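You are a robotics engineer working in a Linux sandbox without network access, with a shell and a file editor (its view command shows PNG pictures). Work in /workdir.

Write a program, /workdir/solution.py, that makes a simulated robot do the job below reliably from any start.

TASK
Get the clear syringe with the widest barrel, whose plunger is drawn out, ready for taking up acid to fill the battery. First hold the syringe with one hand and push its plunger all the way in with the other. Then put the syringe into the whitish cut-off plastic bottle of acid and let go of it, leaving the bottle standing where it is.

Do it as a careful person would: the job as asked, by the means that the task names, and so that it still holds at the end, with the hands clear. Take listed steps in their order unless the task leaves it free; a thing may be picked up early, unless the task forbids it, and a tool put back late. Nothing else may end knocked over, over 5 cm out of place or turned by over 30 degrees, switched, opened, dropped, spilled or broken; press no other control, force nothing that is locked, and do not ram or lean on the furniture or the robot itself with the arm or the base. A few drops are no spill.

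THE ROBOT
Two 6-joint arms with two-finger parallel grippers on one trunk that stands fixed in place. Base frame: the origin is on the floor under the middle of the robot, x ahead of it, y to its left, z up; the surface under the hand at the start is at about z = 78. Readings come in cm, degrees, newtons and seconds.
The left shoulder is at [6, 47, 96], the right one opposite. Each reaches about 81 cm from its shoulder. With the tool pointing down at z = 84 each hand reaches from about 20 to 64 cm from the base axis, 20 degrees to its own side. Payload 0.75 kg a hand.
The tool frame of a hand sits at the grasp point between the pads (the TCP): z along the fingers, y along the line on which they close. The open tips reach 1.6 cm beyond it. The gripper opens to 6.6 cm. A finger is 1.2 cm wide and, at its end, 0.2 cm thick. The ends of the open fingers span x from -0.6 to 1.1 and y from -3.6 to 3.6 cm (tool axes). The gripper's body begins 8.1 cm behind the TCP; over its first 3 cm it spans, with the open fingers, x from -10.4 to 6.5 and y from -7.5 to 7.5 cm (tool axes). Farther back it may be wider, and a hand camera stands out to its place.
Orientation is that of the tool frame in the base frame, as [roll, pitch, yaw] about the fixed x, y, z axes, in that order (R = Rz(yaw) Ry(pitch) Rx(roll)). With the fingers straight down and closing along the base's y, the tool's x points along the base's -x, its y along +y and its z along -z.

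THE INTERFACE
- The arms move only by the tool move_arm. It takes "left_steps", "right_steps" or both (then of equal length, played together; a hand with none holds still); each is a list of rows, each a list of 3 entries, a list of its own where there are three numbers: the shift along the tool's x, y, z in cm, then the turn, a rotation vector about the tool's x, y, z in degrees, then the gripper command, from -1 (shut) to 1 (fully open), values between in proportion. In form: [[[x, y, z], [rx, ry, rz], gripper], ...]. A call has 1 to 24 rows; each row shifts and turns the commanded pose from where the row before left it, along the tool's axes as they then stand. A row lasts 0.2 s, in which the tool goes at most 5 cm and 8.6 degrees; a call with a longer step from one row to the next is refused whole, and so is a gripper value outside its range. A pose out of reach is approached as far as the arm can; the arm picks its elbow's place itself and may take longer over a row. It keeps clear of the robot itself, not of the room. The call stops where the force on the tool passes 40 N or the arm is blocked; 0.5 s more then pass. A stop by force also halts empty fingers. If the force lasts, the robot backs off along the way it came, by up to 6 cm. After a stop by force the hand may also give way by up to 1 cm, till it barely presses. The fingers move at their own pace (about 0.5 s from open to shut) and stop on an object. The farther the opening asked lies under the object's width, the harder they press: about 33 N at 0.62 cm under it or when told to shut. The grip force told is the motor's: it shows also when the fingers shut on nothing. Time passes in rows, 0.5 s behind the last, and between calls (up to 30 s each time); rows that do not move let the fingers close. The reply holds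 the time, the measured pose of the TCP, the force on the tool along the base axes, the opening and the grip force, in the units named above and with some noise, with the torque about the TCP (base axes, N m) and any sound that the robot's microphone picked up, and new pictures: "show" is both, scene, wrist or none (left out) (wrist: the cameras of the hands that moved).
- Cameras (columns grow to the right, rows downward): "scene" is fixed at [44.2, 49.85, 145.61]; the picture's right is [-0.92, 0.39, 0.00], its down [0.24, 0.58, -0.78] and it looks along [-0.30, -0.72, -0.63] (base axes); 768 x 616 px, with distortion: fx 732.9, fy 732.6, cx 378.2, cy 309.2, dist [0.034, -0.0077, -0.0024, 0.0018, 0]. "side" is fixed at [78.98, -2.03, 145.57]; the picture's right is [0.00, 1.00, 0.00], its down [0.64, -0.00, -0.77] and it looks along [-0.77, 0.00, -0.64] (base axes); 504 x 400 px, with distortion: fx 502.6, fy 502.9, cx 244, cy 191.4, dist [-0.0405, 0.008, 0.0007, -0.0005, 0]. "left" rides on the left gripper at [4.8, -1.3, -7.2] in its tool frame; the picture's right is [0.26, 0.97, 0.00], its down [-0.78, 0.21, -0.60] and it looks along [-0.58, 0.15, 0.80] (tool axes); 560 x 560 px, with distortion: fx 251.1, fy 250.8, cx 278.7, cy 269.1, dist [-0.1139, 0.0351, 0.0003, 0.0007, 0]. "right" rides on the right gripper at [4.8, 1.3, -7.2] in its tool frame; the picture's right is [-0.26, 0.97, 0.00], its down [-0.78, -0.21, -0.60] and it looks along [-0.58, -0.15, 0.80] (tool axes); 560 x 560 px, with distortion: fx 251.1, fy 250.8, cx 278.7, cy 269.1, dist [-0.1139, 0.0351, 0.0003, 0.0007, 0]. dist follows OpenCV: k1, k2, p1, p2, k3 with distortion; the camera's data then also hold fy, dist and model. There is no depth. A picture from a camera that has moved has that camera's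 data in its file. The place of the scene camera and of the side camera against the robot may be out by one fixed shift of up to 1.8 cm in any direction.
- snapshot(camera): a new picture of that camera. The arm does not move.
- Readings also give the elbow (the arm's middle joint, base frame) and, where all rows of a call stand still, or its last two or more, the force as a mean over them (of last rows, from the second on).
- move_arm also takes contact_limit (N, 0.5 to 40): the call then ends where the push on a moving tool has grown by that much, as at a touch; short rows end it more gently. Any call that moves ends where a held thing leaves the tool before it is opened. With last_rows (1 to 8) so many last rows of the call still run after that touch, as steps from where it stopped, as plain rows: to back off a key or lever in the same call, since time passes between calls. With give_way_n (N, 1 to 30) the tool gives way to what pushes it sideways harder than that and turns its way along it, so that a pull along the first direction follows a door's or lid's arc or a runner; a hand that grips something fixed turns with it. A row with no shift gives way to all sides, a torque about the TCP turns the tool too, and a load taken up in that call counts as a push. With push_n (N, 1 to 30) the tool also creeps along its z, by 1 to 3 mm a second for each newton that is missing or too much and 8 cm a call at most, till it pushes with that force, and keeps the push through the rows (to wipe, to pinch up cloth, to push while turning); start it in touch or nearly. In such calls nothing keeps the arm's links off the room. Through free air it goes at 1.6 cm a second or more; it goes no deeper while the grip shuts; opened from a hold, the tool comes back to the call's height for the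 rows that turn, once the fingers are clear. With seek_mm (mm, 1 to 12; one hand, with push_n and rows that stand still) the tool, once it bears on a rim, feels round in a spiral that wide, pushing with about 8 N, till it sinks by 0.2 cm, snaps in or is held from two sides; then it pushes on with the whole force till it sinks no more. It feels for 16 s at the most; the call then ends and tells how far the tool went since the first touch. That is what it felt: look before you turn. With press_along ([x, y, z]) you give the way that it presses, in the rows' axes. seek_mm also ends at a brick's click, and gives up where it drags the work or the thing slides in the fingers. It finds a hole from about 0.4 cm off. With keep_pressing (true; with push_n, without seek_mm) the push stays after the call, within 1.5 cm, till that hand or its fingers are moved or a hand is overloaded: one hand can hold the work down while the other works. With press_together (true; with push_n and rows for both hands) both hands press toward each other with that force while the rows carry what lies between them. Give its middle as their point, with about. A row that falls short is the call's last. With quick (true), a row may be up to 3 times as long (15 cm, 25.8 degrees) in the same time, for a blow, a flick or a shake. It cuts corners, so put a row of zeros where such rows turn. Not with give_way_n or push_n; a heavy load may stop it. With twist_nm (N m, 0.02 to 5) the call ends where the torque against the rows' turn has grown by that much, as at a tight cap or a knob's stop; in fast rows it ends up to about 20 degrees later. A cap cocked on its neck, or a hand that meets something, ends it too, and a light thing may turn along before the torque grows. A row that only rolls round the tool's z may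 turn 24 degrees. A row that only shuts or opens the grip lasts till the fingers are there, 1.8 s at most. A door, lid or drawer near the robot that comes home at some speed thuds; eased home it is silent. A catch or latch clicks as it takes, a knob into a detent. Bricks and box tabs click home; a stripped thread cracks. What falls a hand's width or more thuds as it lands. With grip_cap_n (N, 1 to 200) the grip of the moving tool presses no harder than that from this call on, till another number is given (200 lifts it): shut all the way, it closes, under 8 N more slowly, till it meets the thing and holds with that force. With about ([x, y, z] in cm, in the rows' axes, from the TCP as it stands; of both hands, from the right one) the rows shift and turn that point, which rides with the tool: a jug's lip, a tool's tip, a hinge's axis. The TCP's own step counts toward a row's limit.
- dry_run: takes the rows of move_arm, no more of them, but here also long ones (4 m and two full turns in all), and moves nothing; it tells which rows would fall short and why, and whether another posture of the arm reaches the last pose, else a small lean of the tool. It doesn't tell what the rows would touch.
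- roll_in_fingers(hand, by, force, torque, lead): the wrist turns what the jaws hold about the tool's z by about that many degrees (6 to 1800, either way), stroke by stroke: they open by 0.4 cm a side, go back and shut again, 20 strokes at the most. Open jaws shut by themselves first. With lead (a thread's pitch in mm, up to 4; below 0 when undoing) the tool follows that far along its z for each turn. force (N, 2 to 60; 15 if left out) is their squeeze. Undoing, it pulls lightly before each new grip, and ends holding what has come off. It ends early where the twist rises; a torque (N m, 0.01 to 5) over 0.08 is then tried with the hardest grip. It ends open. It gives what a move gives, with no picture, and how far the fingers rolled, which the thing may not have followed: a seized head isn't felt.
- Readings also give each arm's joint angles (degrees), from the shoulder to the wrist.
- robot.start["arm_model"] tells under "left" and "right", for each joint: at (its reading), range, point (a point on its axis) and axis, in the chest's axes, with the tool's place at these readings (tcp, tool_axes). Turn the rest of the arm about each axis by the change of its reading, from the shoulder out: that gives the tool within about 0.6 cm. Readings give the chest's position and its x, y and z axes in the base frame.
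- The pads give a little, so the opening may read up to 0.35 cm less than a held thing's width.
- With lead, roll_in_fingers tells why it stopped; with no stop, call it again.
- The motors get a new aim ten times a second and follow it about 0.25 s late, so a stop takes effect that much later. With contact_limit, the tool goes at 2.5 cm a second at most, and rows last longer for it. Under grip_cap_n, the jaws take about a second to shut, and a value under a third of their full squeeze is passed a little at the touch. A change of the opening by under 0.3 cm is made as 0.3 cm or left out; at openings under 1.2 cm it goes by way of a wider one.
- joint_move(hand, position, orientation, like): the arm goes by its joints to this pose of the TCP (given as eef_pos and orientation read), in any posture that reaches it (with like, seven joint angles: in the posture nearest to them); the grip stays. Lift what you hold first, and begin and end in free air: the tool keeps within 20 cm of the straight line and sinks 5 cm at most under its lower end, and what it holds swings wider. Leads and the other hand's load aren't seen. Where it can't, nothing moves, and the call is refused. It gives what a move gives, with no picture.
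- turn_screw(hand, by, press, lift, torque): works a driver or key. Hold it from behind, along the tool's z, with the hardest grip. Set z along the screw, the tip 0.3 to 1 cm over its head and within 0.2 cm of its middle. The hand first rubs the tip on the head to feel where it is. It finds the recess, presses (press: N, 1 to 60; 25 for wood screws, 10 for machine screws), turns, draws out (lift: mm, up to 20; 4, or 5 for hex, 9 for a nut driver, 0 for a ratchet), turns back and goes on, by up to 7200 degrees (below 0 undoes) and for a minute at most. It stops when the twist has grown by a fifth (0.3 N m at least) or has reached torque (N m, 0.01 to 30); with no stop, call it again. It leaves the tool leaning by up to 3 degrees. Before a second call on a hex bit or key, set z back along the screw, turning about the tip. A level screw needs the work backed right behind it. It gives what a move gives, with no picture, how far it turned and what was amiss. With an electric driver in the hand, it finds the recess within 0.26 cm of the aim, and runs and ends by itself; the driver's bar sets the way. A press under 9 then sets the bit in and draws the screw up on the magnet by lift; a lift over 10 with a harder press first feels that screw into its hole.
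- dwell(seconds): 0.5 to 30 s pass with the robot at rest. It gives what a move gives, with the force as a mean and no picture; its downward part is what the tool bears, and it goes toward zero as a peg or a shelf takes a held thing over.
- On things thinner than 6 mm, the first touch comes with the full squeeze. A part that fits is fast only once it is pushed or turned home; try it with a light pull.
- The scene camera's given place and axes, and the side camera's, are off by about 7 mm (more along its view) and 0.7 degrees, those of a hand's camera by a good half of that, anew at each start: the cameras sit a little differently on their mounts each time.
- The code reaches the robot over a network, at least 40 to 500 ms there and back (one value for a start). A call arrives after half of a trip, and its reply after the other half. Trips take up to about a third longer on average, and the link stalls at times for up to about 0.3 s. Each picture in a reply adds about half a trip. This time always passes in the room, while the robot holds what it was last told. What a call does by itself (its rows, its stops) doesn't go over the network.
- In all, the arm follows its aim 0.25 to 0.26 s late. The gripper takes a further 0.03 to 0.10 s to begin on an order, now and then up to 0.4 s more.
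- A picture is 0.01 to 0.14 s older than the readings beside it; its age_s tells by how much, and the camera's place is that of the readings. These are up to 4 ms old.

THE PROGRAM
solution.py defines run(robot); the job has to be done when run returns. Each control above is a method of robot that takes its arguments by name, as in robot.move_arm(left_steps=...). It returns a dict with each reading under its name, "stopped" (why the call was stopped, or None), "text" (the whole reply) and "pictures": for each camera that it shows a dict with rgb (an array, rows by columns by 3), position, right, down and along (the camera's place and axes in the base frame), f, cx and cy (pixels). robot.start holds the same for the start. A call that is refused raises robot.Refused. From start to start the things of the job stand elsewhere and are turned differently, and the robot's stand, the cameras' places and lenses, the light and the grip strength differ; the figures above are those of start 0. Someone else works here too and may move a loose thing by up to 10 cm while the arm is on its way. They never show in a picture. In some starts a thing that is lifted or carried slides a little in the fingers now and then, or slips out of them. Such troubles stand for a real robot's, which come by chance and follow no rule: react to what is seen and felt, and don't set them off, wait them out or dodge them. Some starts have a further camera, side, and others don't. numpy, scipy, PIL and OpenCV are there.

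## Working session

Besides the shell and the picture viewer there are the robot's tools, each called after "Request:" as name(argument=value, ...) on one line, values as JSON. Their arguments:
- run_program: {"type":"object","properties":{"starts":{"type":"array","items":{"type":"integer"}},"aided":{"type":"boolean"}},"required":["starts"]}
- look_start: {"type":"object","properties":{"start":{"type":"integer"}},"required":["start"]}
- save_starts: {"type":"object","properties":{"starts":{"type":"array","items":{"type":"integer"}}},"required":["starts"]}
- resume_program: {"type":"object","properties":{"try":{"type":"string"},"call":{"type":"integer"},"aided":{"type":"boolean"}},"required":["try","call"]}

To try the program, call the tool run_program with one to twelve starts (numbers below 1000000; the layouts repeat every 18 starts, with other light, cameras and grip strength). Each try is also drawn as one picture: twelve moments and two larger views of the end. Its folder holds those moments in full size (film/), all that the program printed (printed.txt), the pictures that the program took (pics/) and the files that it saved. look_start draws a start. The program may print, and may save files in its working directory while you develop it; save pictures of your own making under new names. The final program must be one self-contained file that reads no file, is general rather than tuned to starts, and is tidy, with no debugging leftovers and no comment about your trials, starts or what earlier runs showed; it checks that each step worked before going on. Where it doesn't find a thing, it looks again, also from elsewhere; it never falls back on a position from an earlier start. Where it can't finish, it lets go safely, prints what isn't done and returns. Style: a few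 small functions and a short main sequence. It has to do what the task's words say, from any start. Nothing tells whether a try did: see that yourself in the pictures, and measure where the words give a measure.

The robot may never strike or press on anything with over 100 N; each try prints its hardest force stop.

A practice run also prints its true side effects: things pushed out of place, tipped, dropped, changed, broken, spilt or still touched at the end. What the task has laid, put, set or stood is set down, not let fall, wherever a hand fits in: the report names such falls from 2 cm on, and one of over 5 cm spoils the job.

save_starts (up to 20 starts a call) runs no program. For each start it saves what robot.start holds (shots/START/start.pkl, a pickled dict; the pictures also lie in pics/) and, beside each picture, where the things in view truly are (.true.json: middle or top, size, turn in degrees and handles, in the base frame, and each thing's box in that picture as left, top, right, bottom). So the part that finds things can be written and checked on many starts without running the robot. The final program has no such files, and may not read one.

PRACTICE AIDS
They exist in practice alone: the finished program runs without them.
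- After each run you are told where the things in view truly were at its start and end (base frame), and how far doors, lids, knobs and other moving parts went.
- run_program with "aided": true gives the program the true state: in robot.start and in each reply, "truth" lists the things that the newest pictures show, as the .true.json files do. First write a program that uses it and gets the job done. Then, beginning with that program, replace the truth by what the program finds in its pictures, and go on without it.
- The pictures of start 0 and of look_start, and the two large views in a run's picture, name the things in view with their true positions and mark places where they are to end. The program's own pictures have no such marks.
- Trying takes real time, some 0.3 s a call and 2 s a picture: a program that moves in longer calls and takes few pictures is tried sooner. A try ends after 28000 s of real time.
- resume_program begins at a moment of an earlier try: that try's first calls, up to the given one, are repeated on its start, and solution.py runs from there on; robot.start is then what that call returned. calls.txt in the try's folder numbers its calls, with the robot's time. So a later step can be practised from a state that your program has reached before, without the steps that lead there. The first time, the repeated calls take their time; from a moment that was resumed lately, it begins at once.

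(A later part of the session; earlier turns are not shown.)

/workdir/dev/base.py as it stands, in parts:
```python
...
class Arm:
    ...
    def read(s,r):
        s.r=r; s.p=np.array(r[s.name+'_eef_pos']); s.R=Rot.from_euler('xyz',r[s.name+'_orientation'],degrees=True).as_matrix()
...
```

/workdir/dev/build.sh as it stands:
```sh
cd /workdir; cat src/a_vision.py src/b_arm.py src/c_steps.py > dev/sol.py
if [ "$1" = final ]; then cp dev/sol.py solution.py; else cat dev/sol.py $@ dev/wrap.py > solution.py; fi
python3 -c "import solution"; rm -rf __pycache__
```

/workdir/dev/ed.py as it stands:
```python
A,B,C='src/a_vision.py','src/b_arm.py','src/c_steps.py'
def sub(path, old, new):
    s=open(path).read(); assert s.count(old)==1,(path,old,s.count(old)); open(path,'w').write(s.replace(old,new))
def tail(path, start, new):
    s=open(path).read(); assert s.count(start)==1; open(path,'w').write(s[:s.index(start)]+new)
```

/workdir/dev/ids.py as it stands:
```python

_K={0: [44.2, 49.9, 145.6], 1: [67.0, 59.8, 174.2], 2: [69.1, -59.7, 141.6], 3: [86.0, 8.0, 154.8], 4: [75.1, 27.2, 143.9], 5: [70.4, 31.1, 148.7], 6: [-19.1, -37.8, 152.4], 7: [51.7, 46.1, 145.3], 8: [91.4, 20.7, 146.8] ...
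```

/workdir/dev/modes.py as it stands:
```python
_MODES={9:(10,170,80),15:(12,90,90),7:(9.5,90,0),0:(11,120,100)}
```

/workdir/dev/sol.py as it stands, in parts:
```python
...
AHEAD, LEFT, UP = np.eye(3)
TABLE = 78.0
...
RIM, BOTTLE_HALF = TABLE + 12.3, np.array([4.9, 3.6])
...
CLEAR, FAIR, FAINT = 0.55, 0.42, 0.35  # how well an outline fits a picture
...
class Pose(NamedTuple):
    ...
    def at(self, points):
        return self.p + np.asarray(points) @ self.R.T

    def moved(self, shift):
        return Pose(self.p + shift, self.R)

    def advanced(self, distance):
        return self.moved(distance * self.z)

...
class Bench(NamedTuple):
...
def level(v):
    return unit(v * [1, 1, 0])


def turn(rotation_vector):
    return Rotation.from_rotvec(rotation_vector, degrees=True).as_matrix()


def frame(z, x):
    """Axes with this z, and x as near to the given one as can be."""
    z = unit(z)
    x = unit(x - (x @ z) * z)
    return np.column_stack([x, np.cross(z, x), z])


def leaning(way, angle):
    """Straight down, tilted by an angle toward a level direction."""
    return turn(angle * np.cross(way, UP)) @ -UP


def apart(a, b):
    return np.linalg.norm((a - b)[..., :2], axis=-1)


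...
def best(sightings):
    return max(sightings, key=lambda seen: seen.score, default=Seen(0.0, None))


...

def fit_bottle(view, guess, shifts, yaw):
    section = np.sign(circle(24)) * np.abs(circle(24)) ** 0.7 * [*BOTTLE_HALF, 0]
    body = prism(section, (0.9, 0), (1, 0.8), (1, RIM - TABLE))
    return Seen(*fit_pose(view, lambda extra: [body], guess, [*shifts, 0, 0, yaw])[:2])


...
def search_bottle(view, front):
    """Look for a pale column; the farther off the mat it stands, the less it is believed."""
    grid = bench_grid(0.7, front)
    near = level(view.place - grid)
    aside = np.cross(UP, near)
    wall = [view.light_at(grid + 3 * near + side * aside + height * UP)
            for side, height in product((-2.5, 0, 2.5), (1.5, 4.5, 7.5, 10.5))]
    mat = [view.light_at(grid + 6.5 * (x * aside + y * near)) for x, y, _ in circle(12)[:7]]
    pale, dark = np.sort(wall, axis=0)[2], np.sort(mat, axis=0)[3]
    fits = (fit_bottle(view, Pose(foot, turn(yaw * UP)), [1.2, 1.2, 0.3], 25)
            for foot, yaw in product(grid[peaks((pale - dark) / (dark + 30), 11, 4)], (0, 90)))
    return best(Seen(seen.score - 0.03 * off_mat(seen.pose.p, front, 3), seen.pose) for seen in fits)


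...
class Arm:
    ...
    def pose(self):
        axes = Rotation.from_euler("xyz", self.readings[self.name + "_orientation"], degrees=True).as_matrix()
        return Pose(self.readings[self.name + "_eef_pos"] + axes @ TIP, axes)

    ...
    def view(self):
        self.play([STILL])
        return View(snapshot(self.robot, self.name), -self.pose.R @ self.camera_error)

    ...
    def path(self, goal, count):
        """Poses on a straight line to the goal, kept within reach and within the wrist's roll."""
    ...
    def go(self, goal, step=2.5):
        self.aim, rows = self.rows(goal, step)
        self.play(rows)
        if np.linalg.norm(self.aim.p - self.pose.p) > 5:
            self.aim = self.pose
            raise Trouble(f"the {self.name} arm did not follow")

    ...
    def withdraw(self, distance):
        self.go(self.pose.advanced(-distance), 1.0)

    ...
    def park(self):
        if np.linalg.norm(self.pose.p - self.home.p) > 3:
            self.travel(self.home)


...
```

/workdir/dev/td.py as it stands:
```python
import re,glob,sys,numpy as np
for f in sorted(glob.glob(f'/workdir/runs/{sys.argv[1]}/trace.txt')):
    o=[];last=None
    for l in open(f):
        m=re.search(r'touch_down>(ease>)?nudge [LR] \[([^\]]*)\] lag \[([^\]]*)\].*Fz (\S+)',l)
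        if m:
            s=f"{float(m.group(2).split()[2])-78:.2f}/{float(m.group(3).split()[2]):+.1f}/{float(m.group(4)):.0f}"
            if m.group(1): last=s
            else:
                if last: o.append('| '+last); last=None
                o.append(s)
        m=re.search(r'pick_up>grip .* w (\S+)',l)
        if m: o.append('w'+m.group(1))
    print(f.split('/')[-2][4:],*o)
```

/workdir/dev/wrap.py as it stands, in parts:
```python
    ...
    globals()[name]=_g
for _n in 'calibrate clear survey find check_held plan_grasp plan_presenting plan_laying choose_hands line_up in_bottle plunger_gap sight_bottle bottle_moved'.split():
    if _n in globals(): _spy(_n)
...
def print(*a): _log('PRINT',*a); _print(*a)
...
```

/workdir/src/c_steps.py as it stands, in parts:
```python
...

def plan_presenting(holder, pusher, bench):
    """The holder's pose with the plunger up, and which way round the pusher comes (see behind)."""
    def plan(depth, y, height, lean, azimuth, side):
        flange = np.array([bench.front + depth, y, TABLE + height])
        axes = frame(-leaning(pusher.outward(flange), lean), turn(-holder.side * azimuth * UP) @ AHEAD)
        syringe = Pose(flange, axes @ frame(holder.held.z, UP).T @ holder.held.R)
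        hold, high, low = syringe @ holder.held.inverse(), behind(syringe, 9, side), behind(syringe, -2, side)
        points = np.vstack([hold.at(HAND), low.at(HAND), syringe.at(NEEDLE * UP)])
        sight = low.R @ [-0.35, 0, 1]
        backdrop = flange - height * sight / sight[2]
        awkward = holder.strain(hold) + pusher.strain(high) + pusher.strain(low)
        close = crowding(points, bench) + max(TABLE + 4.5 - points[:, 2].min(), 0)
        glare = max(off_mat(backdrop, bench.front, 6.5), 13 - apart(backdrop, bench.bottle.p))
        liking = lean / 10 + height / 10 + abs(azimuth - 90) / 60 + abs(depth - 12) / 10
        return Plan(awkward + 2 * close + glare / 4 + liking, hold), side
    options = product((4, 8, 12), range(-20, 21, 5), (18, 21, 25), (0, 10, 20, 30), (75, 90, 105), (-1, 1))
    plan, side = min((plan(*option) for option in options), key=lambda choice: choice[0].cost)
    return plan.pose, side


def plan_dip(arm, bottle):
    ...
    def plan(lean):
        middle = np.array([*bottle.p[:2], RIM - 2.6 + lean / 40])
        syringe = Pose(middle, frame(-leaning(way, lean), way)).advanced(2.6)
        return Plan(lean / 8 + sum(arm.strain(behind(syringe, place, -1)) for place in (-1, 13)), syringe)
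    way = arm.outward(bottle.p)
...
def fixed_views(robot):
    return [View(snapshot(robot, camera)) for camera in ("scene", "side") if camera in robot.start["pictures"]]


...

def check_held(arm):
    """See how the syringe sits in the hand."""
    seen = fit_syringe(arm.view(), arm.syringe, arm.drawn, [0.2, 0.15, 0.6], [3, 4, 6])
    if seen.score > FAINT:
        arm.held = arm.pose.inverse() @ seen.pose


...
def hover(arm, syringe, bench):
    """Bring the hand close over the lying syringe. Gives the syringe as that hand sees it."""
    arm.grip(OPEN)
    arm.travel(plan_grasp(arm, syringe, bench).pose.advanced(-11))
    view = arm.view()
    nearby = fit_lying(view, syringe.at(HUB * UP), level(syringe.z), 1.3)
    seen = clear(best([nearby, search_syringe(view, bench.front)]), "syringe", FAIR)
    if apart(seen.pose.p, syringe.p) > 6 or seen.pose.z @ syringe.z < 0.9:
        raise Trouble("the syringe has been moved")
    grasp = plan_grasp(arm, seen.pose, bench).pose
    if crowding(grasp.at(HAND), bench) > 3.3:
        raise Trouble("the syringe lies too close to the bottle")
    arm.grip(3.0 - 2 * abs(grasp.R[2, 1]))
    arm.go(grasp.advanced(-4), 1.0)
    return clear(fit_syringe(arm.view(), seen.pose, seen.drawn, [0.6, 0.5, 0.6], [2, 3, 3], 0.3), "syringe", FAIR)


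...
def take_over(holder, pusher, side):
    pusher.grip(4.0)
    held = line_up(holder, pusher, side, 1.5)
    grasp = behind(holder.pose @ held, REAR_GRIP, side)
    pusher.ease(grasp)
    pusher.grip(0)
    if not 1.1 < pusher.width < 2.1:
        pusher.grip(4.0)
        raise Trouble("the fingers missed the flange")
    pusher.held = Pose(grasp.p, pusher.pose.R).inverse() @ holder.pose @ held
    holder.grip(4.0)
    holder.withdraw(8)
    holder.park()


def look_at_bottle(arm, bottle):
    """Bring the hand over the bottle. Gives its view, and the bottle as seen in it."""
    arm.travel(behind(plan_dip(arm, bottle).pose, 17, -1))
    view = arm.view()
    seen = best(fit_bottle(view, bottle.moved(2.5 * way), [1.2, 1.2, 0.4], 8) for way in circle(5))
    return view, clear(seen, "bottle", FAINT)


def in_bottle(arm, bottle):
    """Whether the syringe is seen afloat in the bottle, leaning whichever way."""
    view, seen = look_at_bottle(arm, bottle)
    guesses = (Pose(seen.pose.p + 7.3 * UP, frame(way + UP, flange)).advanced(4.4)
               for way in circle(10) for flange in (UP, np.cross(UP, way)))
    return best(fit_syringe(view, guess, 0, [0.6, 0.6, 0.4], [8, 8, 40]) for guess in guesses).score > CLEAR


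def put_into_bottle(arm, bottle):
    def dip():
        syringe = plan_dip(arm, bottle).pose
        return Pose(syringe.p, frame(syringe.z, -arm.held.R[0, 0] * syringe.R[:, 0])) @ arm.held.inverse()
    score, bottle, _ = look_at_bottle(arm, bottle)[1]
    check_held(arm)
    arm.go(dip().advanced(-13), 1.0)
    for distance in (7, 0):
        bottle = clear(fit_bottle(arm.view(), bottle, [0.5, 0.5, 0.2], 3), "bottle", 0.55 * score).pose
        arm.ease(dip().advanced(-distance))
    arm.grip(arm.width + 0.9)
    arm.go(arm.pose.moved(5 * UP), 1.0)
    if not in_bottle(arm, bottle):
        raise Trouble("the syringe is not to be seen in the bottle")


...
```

```bash
cd /workdir && python3 - <<'EOF'
import sys; sys.path.insert(0,'dev')
from ed import *
sub(A,'''def fit_bottle(view, guess, shifts, yaw):
''','''def fit_bottle(view, guess, shifts, turns):
    """Fit the bottle, whose pose is that of the middle of its mouth."""
''')
sub(A,"(0.9, 0), (1, 0.8), (1, RIM - TABLE))","(0.9, TABLE - RIM), (1, TABLE + 0.8 - RIM), (1, 0))")
sub(A,"[*shifts, 0, 0, yaw]","[*shifts, *turns]")
sub(A,"Pose(foot, turn(yaw * UP)), [1.2, 1.2, 0.3], 25)","Pose(foot, turn(yaw * UP)).advanced(RIM - TABLE), [1.2, 1.2, 0.3], [0, 0, 25])")
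sub(C,'''        middle = np.array([*bottle.p[:2], RIM - 2.6 + lean / 40])
        syringe = Pose(middle, frame(-leaning(way, lean), way)).advanced(2.6)
''','''        syringe = Pose(bottle.p - (2.9 - lean / 50) * UP, frame(-leaning(way, lean), way)).advanced(2.6)
''')
sub(C,"[1.2, 1.2, 0.4], 8)","[1.2, 1.2, 0.4], [3, 3, 8])")
sub(C,"[0.5, 0.5, 0.2], 3)","[0.5, 0.5, 0.3], [3, 3, 5])")
sub(C,"Pose(seen.pose.p + 7.3 * UP, frame","Pose(seen.pose.at(-5 * UP), frame")
sub(C,'''    holder.withdraw(8)
    holder.park()
''','''    holder.withdraw(7)
    holder.go(holder.aim.moved(6 * UP - 9 * level(holder.aim.z)))
    holder.park()
''')
EOF
sh dev/build.sh
```

```text
(no output)
```

Request:
run_program(starts=[116,125,15,62,124,111])

```text
start 116: the program ran to its end; ended at 165 s after 114 calls; force stops 0; side effects: none; picture: runs/022_start116/film.png
truly, at the start (base frame, cm): wide syringe middle [27.6, 23.0, 78.7], turned 156.0 degrees; wide syringe plunger middle [33.8, 20.2, 78.9], slid to 3.5 (shut 0.0, open 4.2); cut-off plastic bottle middle [40.6, 10.5, 84.3], turned -90.0 degrees; black meter lead middle [50.1, -47.2, 78.3]; red probe lead middle [50.3, -53.0, 78.2]; white business card middle [51.8, 15.8, 78.0], turned 1.0 degrees
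truly, at the end (base frame, cm): wide syringe middle [41.0, 11.1, 85.3], turned 74.0 degrees; wide syringe plunger middle [40.3, 8.6, 87.3], slid to -0.0 (shut 0.0, open 4.2); cut-off plastic bottle middle [40.6, 10.5, 84.3], turned -90.0 degrees; black meter lead middle [50.1, -47.2, 78.3]; red probe lead middle [50.3, -53.0, 78.2]; voltmeter dial middle [60.2, -46.0, 81.5], turned to 0.0 degrees (shut 0.0, open 55.0); red test probe middle [58.9, -37.3, 78.8], turned -8.0 degrees; voltmeter clip jaw middle [57.1, -33.0, 78.5], turned to -0.0 degrees (shut 0.0, open 27.0); voltmeter clip middle [57.2, -32.0, 78.5], turned 5.0 degrees
truly, parts that move: wide syringe plunger slides from 0 (shut) to 42 (open) mm: 35 at the start, -0 to 35 on the way, -0 at the end; voltmeter dial turns from 0 (shut) to 55 (open) degrees: 0 at the start, 0 to 0 on the way, 0 at the end; voltmeter clip jaw turns from 0 (shut) to 27 (open) degrees: -0 at the start, -0 to -0 on the way, -0 at the end; tweezers arm turns from 0 (shut) to 5 (open) degrees: -0 at the start, -0 to -0 on the way, -0 at the end
Done: the plunger is in and the syringe is in the bottle.

start 125: the program ran to its end; ended at 177 s after 117 calls; force stops 0; side effects: none; picture: runs/022_start125/film.png
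truly, at the start (base frame, cm): wide syringe middle [31.6, 6.1, 78.7], turned 68.0 degrees; wide syringe plunger middle [29.0, -0.2, 78.9], slid to 3.5 (shut 0.0, open 4.2); cut-off plastic bottle middle [33.2, -16.2, 84.3], turned -91.0 degrees; blue and yellow business card middle [51.9, 10.1, 78.0], turned 0.0 degrees; tarnished steel ruler middle [56.8, -15.0, 78.1], turned -91.0 degrees; white business card middle [51.8, 15.7, 78.0], turned 0.0 degrees; voltmeter clip middle [57.2, -32.0, 78.5], turned 5.0 degrees; voltmeter clip jaw middle [57.1, -33.0, 78.5], turned to -0.0 degrees (shut 0.0, open 27.0)
truly, at the end (base frame, cm): wide syringe middle [32.8, -16.8, 85.3], turned -106.0 degrees; wide syringe plunger middle [33.5, -14.3, 87.2], slid to -0.0 (shut 0.0, open 4.2); cut-off plastic bottle middle [33.2, -16.2, 84.3], turned -91.0 degrees; black meter lead middle [50.1, -47.2, 78.3]; red probe lead middle [50.3, -53.0, 78.2]; voltmeter dial middle [60.2, -46.0, 81.5], turned to 0.0 degrees (shut 0.0, open 55.0); red test probe middle [58.9, -37.3, 78.8], turned -8.0 degrees; voltmeter clip jaw middle [57.1, -33.0, 78.5], turned to -0.0 degrees (shut 0.0, open 27.0); voltmeter clip middle [57.2, -32.0, 78.5], turned 5.0 degrees
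truly, parts that move: wide syringe plunger slides from 0 (shut) to 42 (open) mm: 35 at the start, -0 to 35 on the way, -0 at the end; voltmeter clip jaw turns from 0 (shut) to 27 (open) degrees: -0 at the start, -0 to -0 on the way, -0 at the end; voltmeter dial turns from 0 (shut) to 55 (open) degrees: 0 at the start, 0 to 0 on the way, 0 at the end; tweezers arm turns from 0 (shut) to 5 (open) degrees: -0 at the start, -0 to -0 on the way, -0 at the end
Done: the plunger is in and the syringe is in the bottle.

start 15: the program ran to its end; ended at 169 s after 115 calls; force stops 0; side effects: none; picture: runs/022_start15/film.png
truly, at the start (base frame, cm): wide syringe middle [40.2, 8.2, 78.7], turned -44.0 degrees; wide syringe plunger middle [35.4, 12.9, 78.9], slid to 3.5 (shut 0.0, open 4.2); cut-off plastic bottle middle [42.3, -18.0, 84.3], turned -127.0 degrees
truly, at the end (base frame, cm): wide syringe middle [41.6, -18.3, 85.3], turned -143.0 degrees; wide syringe plunger middle [43.7, -16.7, 87.3], slid to -0.0 (shut 0.0, open 4.2); cut-off plastic bottle middle [42.3, -18.0, 84.3], turned -127.0 degrees
truly, parts that move: wide syringe plunger slides from 0 (shut) to 42 (open) mm: 35 at the start, -0 to 35 on the way, -0 at the end; voltmeter clip jaw turns from 0 (shut) to 27 (open) degrees: -0 at the start, -0 to -0 on the way, -0 at the end; voltmeter dial turns from 0 (shut) to 55 (open) degrees: 0 at the start, 0 to 0 on the way, 0 at the end; tweezers arm turns from 0 (shut) to 5 (open) degrees: -0 at the start, -0 to -0 on the way, -0 at the end
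Done: the plunger is in and the syringe is in the bottle.

start 62: the program ran to its end; ended at 150 s after 115 calls; force stops 0; side effects: none; picture: runs/022_start62/film.png
truly, at the start (base frame, cm): wide syringe middle [27.6, 23.0, 78.7], turned 156.0 degrees; wide syringe plunger middle [33.8, 20.2, 78.9], slid to 3.5 (shut 0.0, open 4.2); cut-off plastic bottle middle [40.6, 10.5, 84.3], turned -90.0 degrees; black meter lead middle [50.1, -47.2, 78.3]; red probe lead middle [50.3, -53.0, 78.2]
truly, at the end (base frame, cm): wide syringe middle [41.0, 11.1, 85.3], turned 74.0 degrees; wide syringe plunger middle [40.3, 8.6, 87.3], slid to -0.0 (shut 0.0, open 4.2); cut-off plastic bottle middle [40.6, 10.5, 84.3], turned -90.0 degrees; black meter lead middle [50.1, -47.2, 78.3]; red probe lead middle [50.3, -53.0, 78.2]; voltmeter dial middle [60.2, -46.0, 81.5], turned to 0.0 degrees (shut 0.0, open 55.0); red test probe middle [58.9, -37.3, 78.8], turned -8.0 degrees; voltmeter clip jaw middle [57.1, -33.0, 78.5], turned to -0.0 degrees (shut 0.0, open 27.0); voltmeter clip middle [57.2, -32.0, 78.5], turned 5.0 degrees
truly, parts that move: wide syringe plunger slides from 0 (shut) to 42 (open) mm: 35 at the start, -0 to 35 on the way, -0 at the end; voltmeter dial turns from 0 (shut) to 55 (open) degrees: 0 at the start, 0 to 0 on the way, 0 at the end; voltmeter clip jaw turns from 0 (shut) to 27 (open) degrees: -0 at the start, -0 to -0 on the way, -0 at the end; tweezers arm turns from 0 (shut) to 5 (open) degrees: -0 at the start, -0 to -0 on the way, -0 at the end
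Done: the plunger is in and the syringe is in the bottle.

start 124: the program ran to its end; ended at 156 s after 114 calls; force stops 0; side effects: none; picture: runs/022_start124/film.png
truly, at the start (base frame, cm): wide syringe middle [53.2, 8.9, 78.7], turned -7.0 degrees; wide syringe plunger middle [46.5, 9.6, 78.9], slid to 3.5 (shut 0.0, open 4.2); cut-off plastic bottle middle [60.3, -11.7, 84.3], turned -73.0 degrees
truly, at the end (base frame, cm): wide syringe middle [60.5, -11.0, 85.3], turned 92.0 degrees; wide syringe plunger middle [60.6, -13.6, 87.3], slid to -0.0 (shut 0.0, open 4.2); cut-off plastic bottle middle [60.3, -11.7, 84.3], turned -73.0 degrees
truly, parts that move: wide syringe plunger slides from 0 (shut) to 42 (open) mm: 35 at the start, -0 to 35 on the way, -0 at the end; voltmeter clip jaw turns from 0 (shut) to 27 (open) degrees: -0 at the start, -0 to -0 on the way, -0 at the end; tweezers arm turns from 0 (shut) to 5 (open) degrees: -0 at the start, -0 to -0 on the way, -0 at the end; thin syringe plunger slides from 0 (shut) to 57 (open) mm: -0 at the start, -0 to -0 on the way, -0 at the end
Done: the plunger is in and the syringe is in the bottle.

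start 111: the program ran to its end; ended at 155 s after 114 calls; force stops 0; side effects: none; picture: runs/022_start111/film.png
truly, at the start (base frame, cm): wide syringe middle [42.6, 14.5, 78.7], turned 73.0 degrees; wide syringe plunger middle [40.7, 8.0, 78.9], slid to 3.5 (shut 0.0, open 4.2); cut-off plastic bottle middle [53.2, -9.8, 84.3], turned 178.0 degrees
truly, at the end (base frame, cm): wide syringe middle [53.8, -9.6, 85.4], turned 16.0 degrees; wide syringe plunger middle [51.3, -10.3, 87.3], slid to -0.0 (shut 0.0, open 4.2); cut-off plastic bottle middle [53.2, -9.8, 84.3], turned 178.0 degrees
truly, parts that move: wide syringe plunger slides from 0 (shut) to 42 (open) mm: 35 at the start, -0 to 35 on the way, -0 at the end; voltmeter clip jaw turns from 0 (shut) to 27 (open) degrees: -0 at the start, -0 to -0 on the way, -0 at the end; voltmeter dial turns from 0 (shut) to 55 (open) degrees: 0 at the start, 0 to 0 on the way, 0 at the end; tweezers arm turns from 0 (shut) to 5 (open) degrees: -0 at the start, -0 to -0 on the way, -0 at the end; fan switch turns from -12 (shut) to 12 (open) degrees: -12 at the start, -12 to -12 on the way, -12 at the end
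Done: the plunger is in and the syringe is in the bottle.
```

```bash
cd /workdir && cat > dev/contacts.py <<'EOF'
import re,glob,sys,numpy as np,collections
F=collections.defaultdict(list); M=collections.defaultdict(list); Lg=collections.defaultdict(list); extra=collections.Counter()
for f in sum((glob.glob(f'/workdir/runs/{p}/trace.txt') for p in sys.argv[1:]),[]):
    n=f.split('start')[1].split('/')[0]; L=[l for l in open(f) if ' lag ' in l]
    for l,nx in zip(L,L[1:]+['']):
        w=l.split()[2].replace('prepare>','')
        F[w].append((abs(float(re.search(r'Fz (\S+)',l).group(1))),n))
        m=re.search(r'moved \[([^\]]*)\]',l)
        M[w].append((round(float(np.linalg.norm([float(x) for x in m.group(1).split()])),2) if m else 0,n))
        t=re.sub(r'.* q \[[^\]]*\]','',l); t=re.sub(r'\([lr] moved[^)]*\)|GAP.*|(left|right) joints allow[^\]]*\]','',t).strip()
        if t: extra[w,re.sub(r'[\d.]+','#',t)]+=1
for w in F:
    print(w[-48:].ljust(48),'F',*[f'{a:.0f}@{b}' for a,b in sorted(F[w])[::-1][:3]],'| other moved',*[f'{a}@{b}' for a,b in sorted(M[w])[::-1][:2] if a])
for k,v in extra.items(): print(v,k)
EOF
python3 dev/contacts.py '01[56]*' '022*'
```

```text
survey>calibrate>grip                            F 13@118 11@123 10@120 | other moved 0.18@119 0.14@115
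survey>calibrate                                 F 14@125 13@125 13@122 | other moved
survey>park>travel                               F 9@111 9@111 8@118 | other moved 0.05@114
pick_up>hover>grip                               F 8@110 8@111 8@111 | other moved 0.22@116 0.15@116
pick_up>hover>travel                             F 15@125 14@125 14@120 | other moved
pick_up>hover>view                               F 8@62 7@116 7@120 | other moved
pick_up>hover                                    F 6@62 6@123 6@116 | other moved
pick_up>touch_down>ease>nudge                    F 7@62 7@116 7@116 | other moved
pick_up>touch_down>nudge                         F 29@62 20@62 16@122 | other moved
pick_up>touch_down                               F 9@119 6@117 6@62 | other moved
pick_up>grip                                     F 5@119 4@114 4@124 | other moved
pick_up>withdraw                                 F 10@62 10@116 10@120 | other moved
pick_up>check_held>view                          F 11@62 11@116 10@116 | other moved
present>travel                                   F 19@112 18@114 17@118 | other moved
present>grip                                     F 9@112 8@117 8@118 | other moved 0.23@116 0.17@114
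push_plunger>line_up                             F 15@115 13@121 13@117 | other moved
push_plunger>line_up>view                        F 15@115 14@115 13@108 | other moved
push_plunger>grip                                F 16@121 13@108 12@124 | other moved
push_plunger>ease>nudge                          F 12@115 10@118 10@114 | other moved 0.23@115 0.19@123
push_plunger>nudge                               F 21@118 21@125 21@117 | other moved 0.77@123 0.67@108
push_plunger>withdraw                            F 11@121 10@115 10@114 | other moved 1.22@111 1.2@111
push_plunger>view                                F 6@110 6@117 5@109 | other moved 0.09@62 0.09@117
take_over>grip                                   F 10@120 9@121 9@119 | other moved 0.17@125 0.14@119
take_over>line_up                                F 12@118 11@114 11@117 | other moved
take_over>line_up>view                           F 12@118 12@114 10@117 | other moved
take_over>ease>nudge                             F 8@115 8@115 8@121 | other moved
take_over>withdraw                               F 13@118 11@109 11@119 | other moved
take_over>park>travel                            F 23@125 11@109 10@117 | other moved 0.27@125 0.16@125
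put_into_bottle>look_at_bottle>travel            F 14@112 14@125 14@115 | other moved 0.23@114 0.18@123
put_into_bottle>look_at_bottle>view              F 14@108 14@115 13@118 | other moved
put_into_bottle>check_held>view                  F 14@108 13@115 12@117 | other moved
put_into_bottle                                  F 13@115 12@117 11@114 | other moved
put_into_bottle>view                             F 13@115 12@117 10@118 | other moved
put_into_bottle>ease>nudge                       F 8@116 8@116 8@114 | other moved 0.06@108
put_into_bottle>grip                             F 7@112 6@108 6@110 | other moved
put_into_bottle>in_bottle>look_at_bottle>travel  F 12@122 12@115 12@118 | other moved
put_into_bottle>in_bottle>look_at_bottle>view    F 13@15 12@108 12@123 | other moved
free_hands>park>travel                           F 9@110 9@124 8@116 | other moved
take_over                                        F 8@125 8@124 6@15 | other moved
```

```bash
cd /workdir && grep "present>" runs/015_start112/trace.txt runs/015_start114/trace.txt -h | sed -e 's/\(left\|right\) joints.*//' | cut -c1-200; echo; grep -A4 "take_over>withdraw" runs/022_start125/trace.txt | sed -e 's/\(left\|right\) joints.*//' | cut -c1-210; python3 dev/td.py '022*'
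```

```text
44 t57.4 prepare>present>travel L [ 44.07   4.   104.52] lag [ 0.14  0.13 -1.78] z [ 0.17 -0.27 -0.95] Fz -5.3 w 1.18 q [ 47  33  44   3  85 164]  
45 t60.4 prepare>present>travel L [ 36.75  -4.97 106.95] lag [0.1  0.21 0.65] z [-0.25 -0.97 -0.03] Fz 2.3 w 1.18 q [ 41  30  83 100  66  62]  
46 t62.1 prepare>present>travel L [36.71 -5.38 96.95] lag [ 0.07 -0.2   0.78] z [-0.25 -0.97 -0.02] Fz 4.9 w 1.18 q [ 41  40  86 106  68  47]  
47 t63.5 prepare>present>grip (l moved [-0.03  0.03 -0.04]) R [ 28.26 -42.11 109.87] lag [ 0.25 -0.12 -0.13] z [-0.    0.01 -1.  ] Fz 8.9 w 4.0 q [ 12 -23 103   1 101  12]  
48 t68.9 prepare>present>travel R [ 34.53 -10.06 113.8 ] lag [-0.45 -3.05  0.27] z [ 0.11  0.13 -0.99] Fz -18.7 w 4.0 q [  53   20   44    0  106 -100]  
49 t69.8 prepare>present>travel R [ 34.93  -7.5  114.  ] lag [-0.05 -0.49  0.46] z [ 0.16  0.2  -0.97] Fz -17.1 w 4.0 q [  54   21   43   -1  101 -109]  
43 t56.8 prepare>present>travel L [ 24.1   -6.33 104.57] lag [ 0.17 -0.28 -1.73] z [ 0.19 -0.23 -0.95] Fz 9.1 w 1.18 q [ 74  33  42  -7  88 -25]  
44 t62.1 prepare>present>travel L [ 31.1  -10.02 107.14] lag [-1.37  0.67  0.84] z [ 0.03 -0.99 -0.09] Fz 5.8 w 1.18 q [ 55  21  95 117  37  24]  
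45 t63.5 prepare>present>travel L [ 32.2  -10.62 106.51] lag [-0.28  0.07  0.21] z [-0.   -1.    0.04] Fz 2.0 w 1.18 q [ 54  26  94 127  47  44]  
46 t64.9 prepare>present>travel L [ 32.44 -10.88  97.25] lag [-0.03 -0.19  0.93] z [-0.   -1.    0.05] Fz 5.9 w 1.18 q [ 54  37  95 135  56  32]  
47 t66.3 prepare>present>grip (l moved [ 0.01 -0.   -0.17]) R [ 28.29 -41.91 109.69] lag [ 0.28  0.1  -0.29] z [-0.    0.01 -1.  ] Fz 8.0 w 4.0 q [ 12 -23 103   0 100  12]  
48 t71.7 prepare>present>travel R [ 31.66 -14.9  113.52] lag [-0.67 -4.78 -0.23] z [ 0.02 -0.   -1.  ] Fz -16.9 w 4.0 q [  52   14   54   -1  112 -109]  
49 t73.0 prepare>present>travel R [ 32.32 -10.52 114.14] lag [-0.01 -0.39  0.39] z [ 0.07  0.07 -1.  ] Fz -17.5 w 4.0 q [  55   21   42   -1  112 -130]  

87 t125.2 prepare>take_over>withdraw L [30.93  1.13 91.57] lag [ 0.01 -0.22 -0.91] z [-0.   -1.   -0.09] Fz -10.2 w 3.98 q [ 44  29 121 128  65  25]  
88 t127.0 prepare>take_over L [31.05 10.17 98.02] lag [ 0.14 -0.19 -0.46] z [-0.   -1.   -0.08] Fz -7.7 w 3.98 q [ 31  12 133 114  69  33]  
89 t128.5 prepare>take_over>park>travel L [ 30.78  10.44 105.39] lag [-0.14  0.09 -0.91] z [-0.01 -1.   -0.08] Fz -9.6 w 3.98 q [ 31   0 130 107  64  50]  
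90 t133.1 prepare>take_over>park>travel L [ 28.01  41.95 109.29] lag [ 0.01 -0.04 -0.7 ] z [-0.02 -0.02 -1.  ] Fz -8.8 w 3.98 q [ 12 -23 104   1 100  12]  
91 t135.0 put_into_bottle>look_at_bottle>travel (l moved [-0.08  0.11  0.1 ]) R [ 29.26  -5.64 106.45] lag [ 0.03 -0.06  0.15] z [-0.09 -0.02 -1.  ] Fz -13.0 w 1.49 q [  59   30   43    4  111 -115]  
start111 | 1.56/+0.8/6 1.05/+0.6/3 0.77/+0.6/5 0.49/+0.6/4 0.15/+0.6/4 0.05/+0.8/6 0.04/+1.0/9 w1.18
start116 | 1.48/+0.6/7 1.19/+0.6/6 0.92/+0.6/7 0.60/+0.6/7 0.26/+0.5/6 0.03/+0.6/8 0.02/+0.9/16 w1.19
start124 | 1.18/+0.3/3 1.03/+0.5/2 0.43/+0.1/3 0.22/+0.2/3 0.07/+0.3/4 0.05/+0.6/9 0.07/+1.0/11 w1.21
start125 | 1.32/+0.7/3 1.08/+0.8/5 0.78/+0.8/5 0.47/+0.8/5 0.22/+0.8/5 0.01/+0.9/6 0.01/+1.2/12 w1.18
start15 | 1.40/+0.7/6 1.03/+0.6/5 0.77/+0.6/6 0.46/+0.6/6 0.14/+0.6/6 0.00/+0.8/7 0.00/+1.1/11 w1.19
start62 | 1.30/+0.4/6 0.99/+0.4/6 0.63/+0.3/6 0.28/+0.3/6 0.04/+0.3/7 0.02/+0.6/20 0.01/+0.9/29 w1.17
```

```bash
cd /workdir && python3 - <<'EOF'
import sys; sys.path.insert(0,'dev')
from ed import *
sub(C,'''def check_held(arm):''','''def glance(robot, bench):
    """The bench as it is now, in case someone has moved the bottle."""
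    seen = best(search_bottle(view, bench.front) for view in fixed_views(robot))
    moved = seen.score > CLEAR and apart(seen.pose.p, bench.bottle.p) > 3
    return Bench(bench.front, seen.pose) if moved else bench


def check_held(arm):''')
sub(C,'''    view = arm.view()
    nearby =''','''    bench, view = glance(arm.robot, bench), arm.view()
    nearby =''')
sub(C,"plan_presenting(holder, pusher, bench)\n    holder.travel","plan_presenting(holder, pusher, glance(holder.robot, bench))\n    holder.travel")
s=open('dev/wrap.py').read().replace("sight_bottle bottle_moved","glance"); open('dev/wrap.py','w').write(s)
EOF
echo "_MODES={19:'bottle',23:'syringe',30:'drop',22:'swap',20:'fetch',25:'blind',24:'giveup'}" > dev/modes.py; sh dev/build.sh dev/ids.py dev/modes.py dev/hook.py
```

```text
(no output)
```

Request:
run_program(starts=[19,23,30,22,20,25,24], aided=true)

```text
start 19: the program ran to its end; ended at 170 s after 128 calls; force stops 0; side effects: none; picture: runs/023_start19/film.png
truly, at the start (base frame, cm): wide syringe middle [38.6, 0.3, 78.7], turned -103.0 degrees; wide syringe plunger middle [40.1, 6.9, 78.9], slid to 3.5 (shut 0.0, open 4.2); cut-off plastic bottle middle [40.1, -19.1, 84.3], turned -13.0 degrees; blue and yellow business card middle [51.9, 10.1, 78.0], turned 0.0 degrees; white business card middle [51.8, 15.7, 78.0], turned 0.0 degrees; tarnished steel ruler middle [56.8, -15.0, 78.1], turned -91.0 degrees
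truly, at the end (base frame, cm): wide syringe middle [39.4, -19.5, 85.3], turned -179.0 degrees; wide syringe plunger middle [42.0, -19.4, 87.3], slid to -0.0 (shut 0.0, open 4.2); cut-off plastic bottle middle [40.1, -19.1, 84.3], turned -13.0 degrees; black meter lead middle [50.1, -47.2, 78.3]; red probe lead middle [50.3, -53.0, 78.2]; voltmeter dial middle [60.2, -46.0, 81.5], turned to 0.0 degrees (shut 0.0, open 55.0); red test probe middle [58.9, -37.3, 78.8], turned -8.0 degrees; voltmeter clip jaw middle [57.1, -33.0, 78.5], turned to -0.0 degrees (shut 0.0, open 27.0); voltmeter clip middle [57.2, -32.0, 78.5], turned 5.0 degrees
truly, parts that move: wide syringe plunger slides from 0 (shut) to 42 (open) mm: 35 at the start, -0 to 35 on the way, -0 at the end; voltmeter clip jaw turns from 0 (shut) to 27 (open) degrees: -0 at the start, -0 to -0 on the way, -0 at the end; voltmeter dial turns from 0 (shut) to 55 (open) degrees: 0 at the start, 0 to 0 on the way, 0 at the end; tweezers arm turns from 0 (shut) to 5 (open) degrees: -0 at the start, -0 to -0 on the way, -0 at the end
hook 19 bottle
Trouble: the bottle is not to be seen where it should be.
Done: the plunger is in and the syringe is in the bottle.

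start 23: the program ran to its end; ended at 202 s after 138 calls; force stops 0; side effects: none; picture: runs/023_start23/film.png
truly, at the start (base frame, cm): wide syringe middle [45.8, 4.4, 78.7], turned 12.0 degrees; wide syringe plunger middle [39.2, 3.1, 78.9], slid to 3.5 (shut 0.0, open 4.2); cut-off plastic bottle middle [34.0, -25.3, 84.3], turned 8.0 degrees; blue and yellow business card middle [56.9, 10.1, 78.0], turned 0.0 degrees; white business card middle [56.8, 15.7, 78.0], turned 0.0 degrees
truly, at the end (base frame, cm): wide syringe middle [34.6, -25.8, 85.5], turned -2.0 degrees; wide syringe plunger middle [32.0, -25.7, 87.5], slid to -0.0 (shut 0.0, open 4.2); cut-off plastic bottle middle [34.0, -25.3, 84.3], turned 8.0 degrees; black meter lead middle [55.1, -47.2, 78.3]; red probe lead middle [55.3, -53.0, 78.2]
truly, parts that move: wide syringe plunger slides from 0 (shut) to 42 (open) mm: 35 at the start, -0 to 35 on the way, -0 at the end; voltmeter clip jaw turns from 0 (shut) to 27 (open) degrees: -0 at the start, -0 to -0 on the way, -0 at the end; tweezers arm turns from 0 (shut) to 5 (open) degrees: -0 at the start, -0 to -0 on the way, -0 at the end; voltmeter dial turns from 0 (shut) to 55 (open) degrees: 0 at the start, 0 to 0 on the way, 0 at the end
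hook 23 syringe
Trouble: the syringe is not to be seen where it should be.
Done: the plunger is in and the syringe is in the bottle.

start 30: the program ran to its end; ended at 287 s after 177 calls; force stops 0; side effects: none; picture: runs/023_start30/film.png
truly, at the start (base frame, cm): wide syringe middle [25.0, 3.3, 78.7], turned 79.0 degrees; wide syringe plunger middle [23.7, -3.3, 78.9], slid to 3.5 (shut 0.0, open 4.2); cut-off plastic bottle middle [39.6, -17.7, 84.3], turned 90.0 degrees; blue and yellow business card middle [51.8, 15.2, 78.0], turned 1.0 degrees; white business card middle [51.8, 20.8, 78.0], turned 1.0 degrees
truly, at the end (base frame, cm): wide syringe middle [39.2, -18.3, 85.3], turned -105.0 degrees; wide syringe plunger middle [39.9, -15.8, 87.3], slid to -0.0 (shut 0.0, open 4.2); cut-off plastic bottle middle [39.6, -17.7, 84.3], turned 90.0 degrees; black meter lead middle [50.1, -42.2, 78.3]; red probe lead middle [50.3, -48.0, 78.2]; voltmeter dial middle [60.2, -41.0, 81.5], turned to 0.0 degrees (shut 0.0, open 55.0)
truly, parts that move: wide syringe plunger slides from 0 (shut) to 42 (open) mm: 35 at the start, -0 to 35 on the way, -0 at the end; voltmeter clip jaw turns from 0 (shut) to 27 (open) degrees: -0 at the start, -0 to -0 on the way, -0 at the end; voltmeter dial turns from 0 (shut) to 55 (open) degrees: 0 at the start, 0 to 0 on the way, 0 at the end; tweezers arm turns from 0 (shut) to 5 (open) degrees: -0 at the start, -0 to -0 on the way, -0 at the end; thin syringe plunger slides from 0 (shut) to 57 (open) mm: -0 at the start, -0 to -0 on the way, -0 at the end
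hook 30 drop
Trouble: the syringe is not to be seen where it should be.
Trouble: the left arm was stopped: the syringe has left its fingers.
Done: the plunger is in and the syringe is in the bottle.

start 22: the program ran to its end; ended at 158 s after 119 calls; force stops 0; side effects: none; picture: runs/023_start22/film.png
truly, at the start (base frame, cm): wide syringe middle [43.2, 4.9, 78.7], turned 112.0 degrees; wide syringe plunger middle [45.8, -1.4, 78.9], slid to 3.5 (shut 0.0, open 4.2); cut-off plastic bottle middle [29.8, -12.1, 84.3], turned 44.0 degrees; tarnished steel ruler middle [61.8, -10.0, 78.1], turned -91.0 degrees; voltmeter clip middle [62.2, -27.0, 78.5], turned 5.0 degrees; voltmeter clip jaw middle [62.1, -28.0, 78.5], turned to -0.0 degrees (shut 0.0, open 27.0)
truly, at the end (base frame, cm): wide syringe middle [29.3, -14.7, 85.4], turned -119.0 degrees; wide syringe plunger middle [30.5, -12.4, 87.3], slid to -0.0 (shut 0.0, open 4.2); cut-off plastic bottle middle [29.5, -14.1, 84.3], turned 44.0 degrees; black meter lead middle [55.1, -42.2, 78.3]; red probe lead middle [55.3, -48.0, 78.2]
truly, parts that move: wide syringe plunger slides from 0 (shut) to 42 (open) mm: 35 at the start, -0 to 35 on the way, -0 at the end; voltmeter clip jaw turns from 0 (shut) to 27 (open) degrees: -0 at the start, -0 to -0 on the way, -0 at the end; voltmeter dial turns from 0 (shut) to 55 (open) degrees: 0 at the start, 0 to 0 on the way, 0 at the end; tweezers arm turns from 0 (shut) to 5 (open) degrees: -0 at the start, -0 to -0 on the way, -0 at the end
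hook 22 swap
Done: the plunger is in and the syringe is in the bottle.

start 20: the program ran to its end; ended at 232 s after 164 calls; force stops 0; side effects: none; picture: runs/023_start20/film.png
truly, at the start (base frame, cm): wide syringe middle [35.9, -4.4, 78.7], turned -82.0 degrees; wide syringe plunger middle [34.9, 2.3, 78.9], slid to 3.5 (shut 0.0, open 4.2); cut-off plastic bottle middle [28.1, -39.8, 84.3], turned 130.0 degrees; blue and yellow business card middle [51.9, 10.1, 78.0], turned 0.0 degrees; white business card middle [51.8, 15.7, 78.0], turned 0.0 degrees
truly, at the end (base frame, cm): wide syringe middle [27.5, -39.5, 85.1], turned 161.0 degrees; wide syringe plunger middle [29.8, -40.3, 87.3], slid to -0.0 (shut 0.0, open 4.2); cut-off plastic bottle middle [28.1, -39.8, 84.3], turned 130.0 degrees; black meter lead middle [50.1, -47.2, 78.3]; red probe lead middle [50.3, -53.0, 78.2]; voltmeter dial middle [60.2, -46.0, 81.5], turned to 0.0 degrees (shut 0.0, open 55.0); red test probe middle [58.9, -37.3, 78.8], turned -8.0 degrees; voltmeter clip jaw middle [57.1, -33.0, 78.5], turned to -0.0 degrees (shut 0.0, open 27.0); voltmeter clip middle [57.2, -32.0, 78.5], turned 5.0 degrees
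truly, parts that move: wide syringe plunger slides from 0 (shut) to 42 (open) mm: 35 at the start, -0 to 35 on the way, -0 at the end; voltmeter dial turns from 0 (shut) to 55 (open) degrees: 0 at the start, 0 to 0 on the way, 0 at the end; voltmeter clip jaw turns from 0 (shut) to 27 (open) degrees: -0 at the start, -0 to -0 on the way, -0 at the end; tweezers arm turns from 0 (shut) to 5 (open) degrees: -0 at the start, -0 to -0 on the way, -0 at the end; fan switch turns from -12 (shut) to 12 (open) degrees: -12 at the start, -12 to -12 on the way, -12 at the end
hook 20 fetch
Done: the plunger is in and the syringe is in the bottle.

start 25: the program ran to its end; ended at 316 s after 164 calls; force stops 0; side effects: none; picture: runs/023_start25/film.png
truly, at the start (base frame, cm): wide syringe middle [41.2, 3.3, 78.7], turned -82.0 degrees; wide syringe plunger middle [40.3, 10.0, 78.9], slid to 3.5 (shut 0.0, open 4.2); cut-off plastic bottle middle [42.9, -19.7, 84.3], turned -85.0 degrees; white business card middle [56.8, 20.7, 78.0], turned 0.0 degrees; blue and yellow business card middle [56.9, 15.1, 78.0], turned 0.0 degrees
truly, at the end (base frame, cm): wide syringe middle [42.6, -20.4, 85.3], turned -103.0 degrees; wide syringe plunger middle [43.2, -17.8, 87.3], slid to -0.0 (shut 0.0, open 4.2); cut-off plastic bottle middle [42.9, -19.7, 84.3], turned -85.0 degrees; black meter lead middle [55.1, -42.2, 78.3]; red probe lead middle [55.3, -48.0, 78.2]
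truly, parts that move: wide syringe plunger slides from 0 (shut) to 42 (open) mm: 35 at the start, -0 to 35 on the way, -0 at the end; voltmeter clip jaw turns from 0 (shut) to 27 (open) degrees: -0 at the start, -0 to -0 on the way, -0 at the end; voltmeter dial turns from 0 (shut) to 55 (open) degrees: 0 at the start, 0 to 0 on the way, 0 at the end; tweezers arm turns from 0 (shut) to 5 (open) degrees: -0 at the start, -0 to -0 on the way, -0 at the end; thin syringe plunger slides from 0 (shut) to 57 (open) mm: -0 at the start, -0 to -0 on the way, -0 at the end
hook 25 blind
Done: the plunger is in and the syringe is in the bottle.

start 24: the program ran to its end; ended at 163 s after 95 calls; force stops 0; side effects: none; picture: runs/023_start24/film.png
truly, at the start (base frame, cm): wide syringe middle [24.5, -8.0, 78.7], turned -101.0 degrees; wide syringe plunger middle [25.8, -1.4, 78.9], slid to 3.5 (shut 0.0, open 4.2); cut-off plastic bottle middle [35.5, -17.2, 84.3], turned -78.0 degrees; blue and yellow business card middle [51.8, 5.2, 78.0], turned 1.0 degrees; white business card middle [51.8, 10.8, 78.0], turned 1.0 degrees; tarnished steel ruler middle [56.8, -20.0, 78.1], turned -91.0 degrees; voltmeter clip middle [57.2, -37.0, 78.5], turned 5.0 degrees; voltmeter clip jaw middle [57.1, -38.0, 78.5], turned to -0.0 degrees (shut 0.0, open 27.0); red test probe middle [58.9, -42.3, 78.8], turned -8.0 degrees; black meter lead middle [50.1, -52.2, 78.3]; bright steel ruler middle [64.8, -18.1, 78.0], turned 172.0 degrees
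truly, at the end (base frame, cm): wide syringe middle [33.6, 0.1, 78.7], turned 175.0 degrees; wide syringe plunger middle [36.9, -0.2, 78.8], slid to 0.0 (shut 0.0, open 4.2); cut-off plastic bottle middle [35.5, -17.2, 84.3], turned -78.0 degrees; black meter lead middle [50.1, -52.2, 78.3]; red probe lead middle [50.3, -58.0, 78.2]; voltmeter clip jaw middle [57.1, -38.0, 78.5], turned to -0.0 degrees (shut 0.0, open 27.0); voltmeter clip middle [57.2, -37.0, 78.5], turned 5.0 degrees; red test probe middle [58.9, -42.3, 78.8], turned -8.0 degrees; voltmeter dial middle [60.2, -51.0, 81.5], turned to 0.0 degrees (shut 0.0, open 55.0)
truly, parts that move: wide syringe plunger slides from 0 (shut) to 42 (open) mm: 35 at the start, -0 to 35 on the way, 0 at the end; voltmeter clip jaw turns from 0 (shut) to 27 (open) degrees: -0 at the start, -0 to -0 on the way, -0 at the end; voltmeter dial turns from 0 (shut) to 55 (open) degrees: 0 at the start, 0 to 0 on the way, 0 at the end; tweezers arm turns from 0 (shut) to 5 (open) degrees: -0 at the start, -0 to -0 on the way, -0 at the end
hook 24 giveup
Trouble: test.
Not done: the syringe is not in the bottle, and its plunger may be out.
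```

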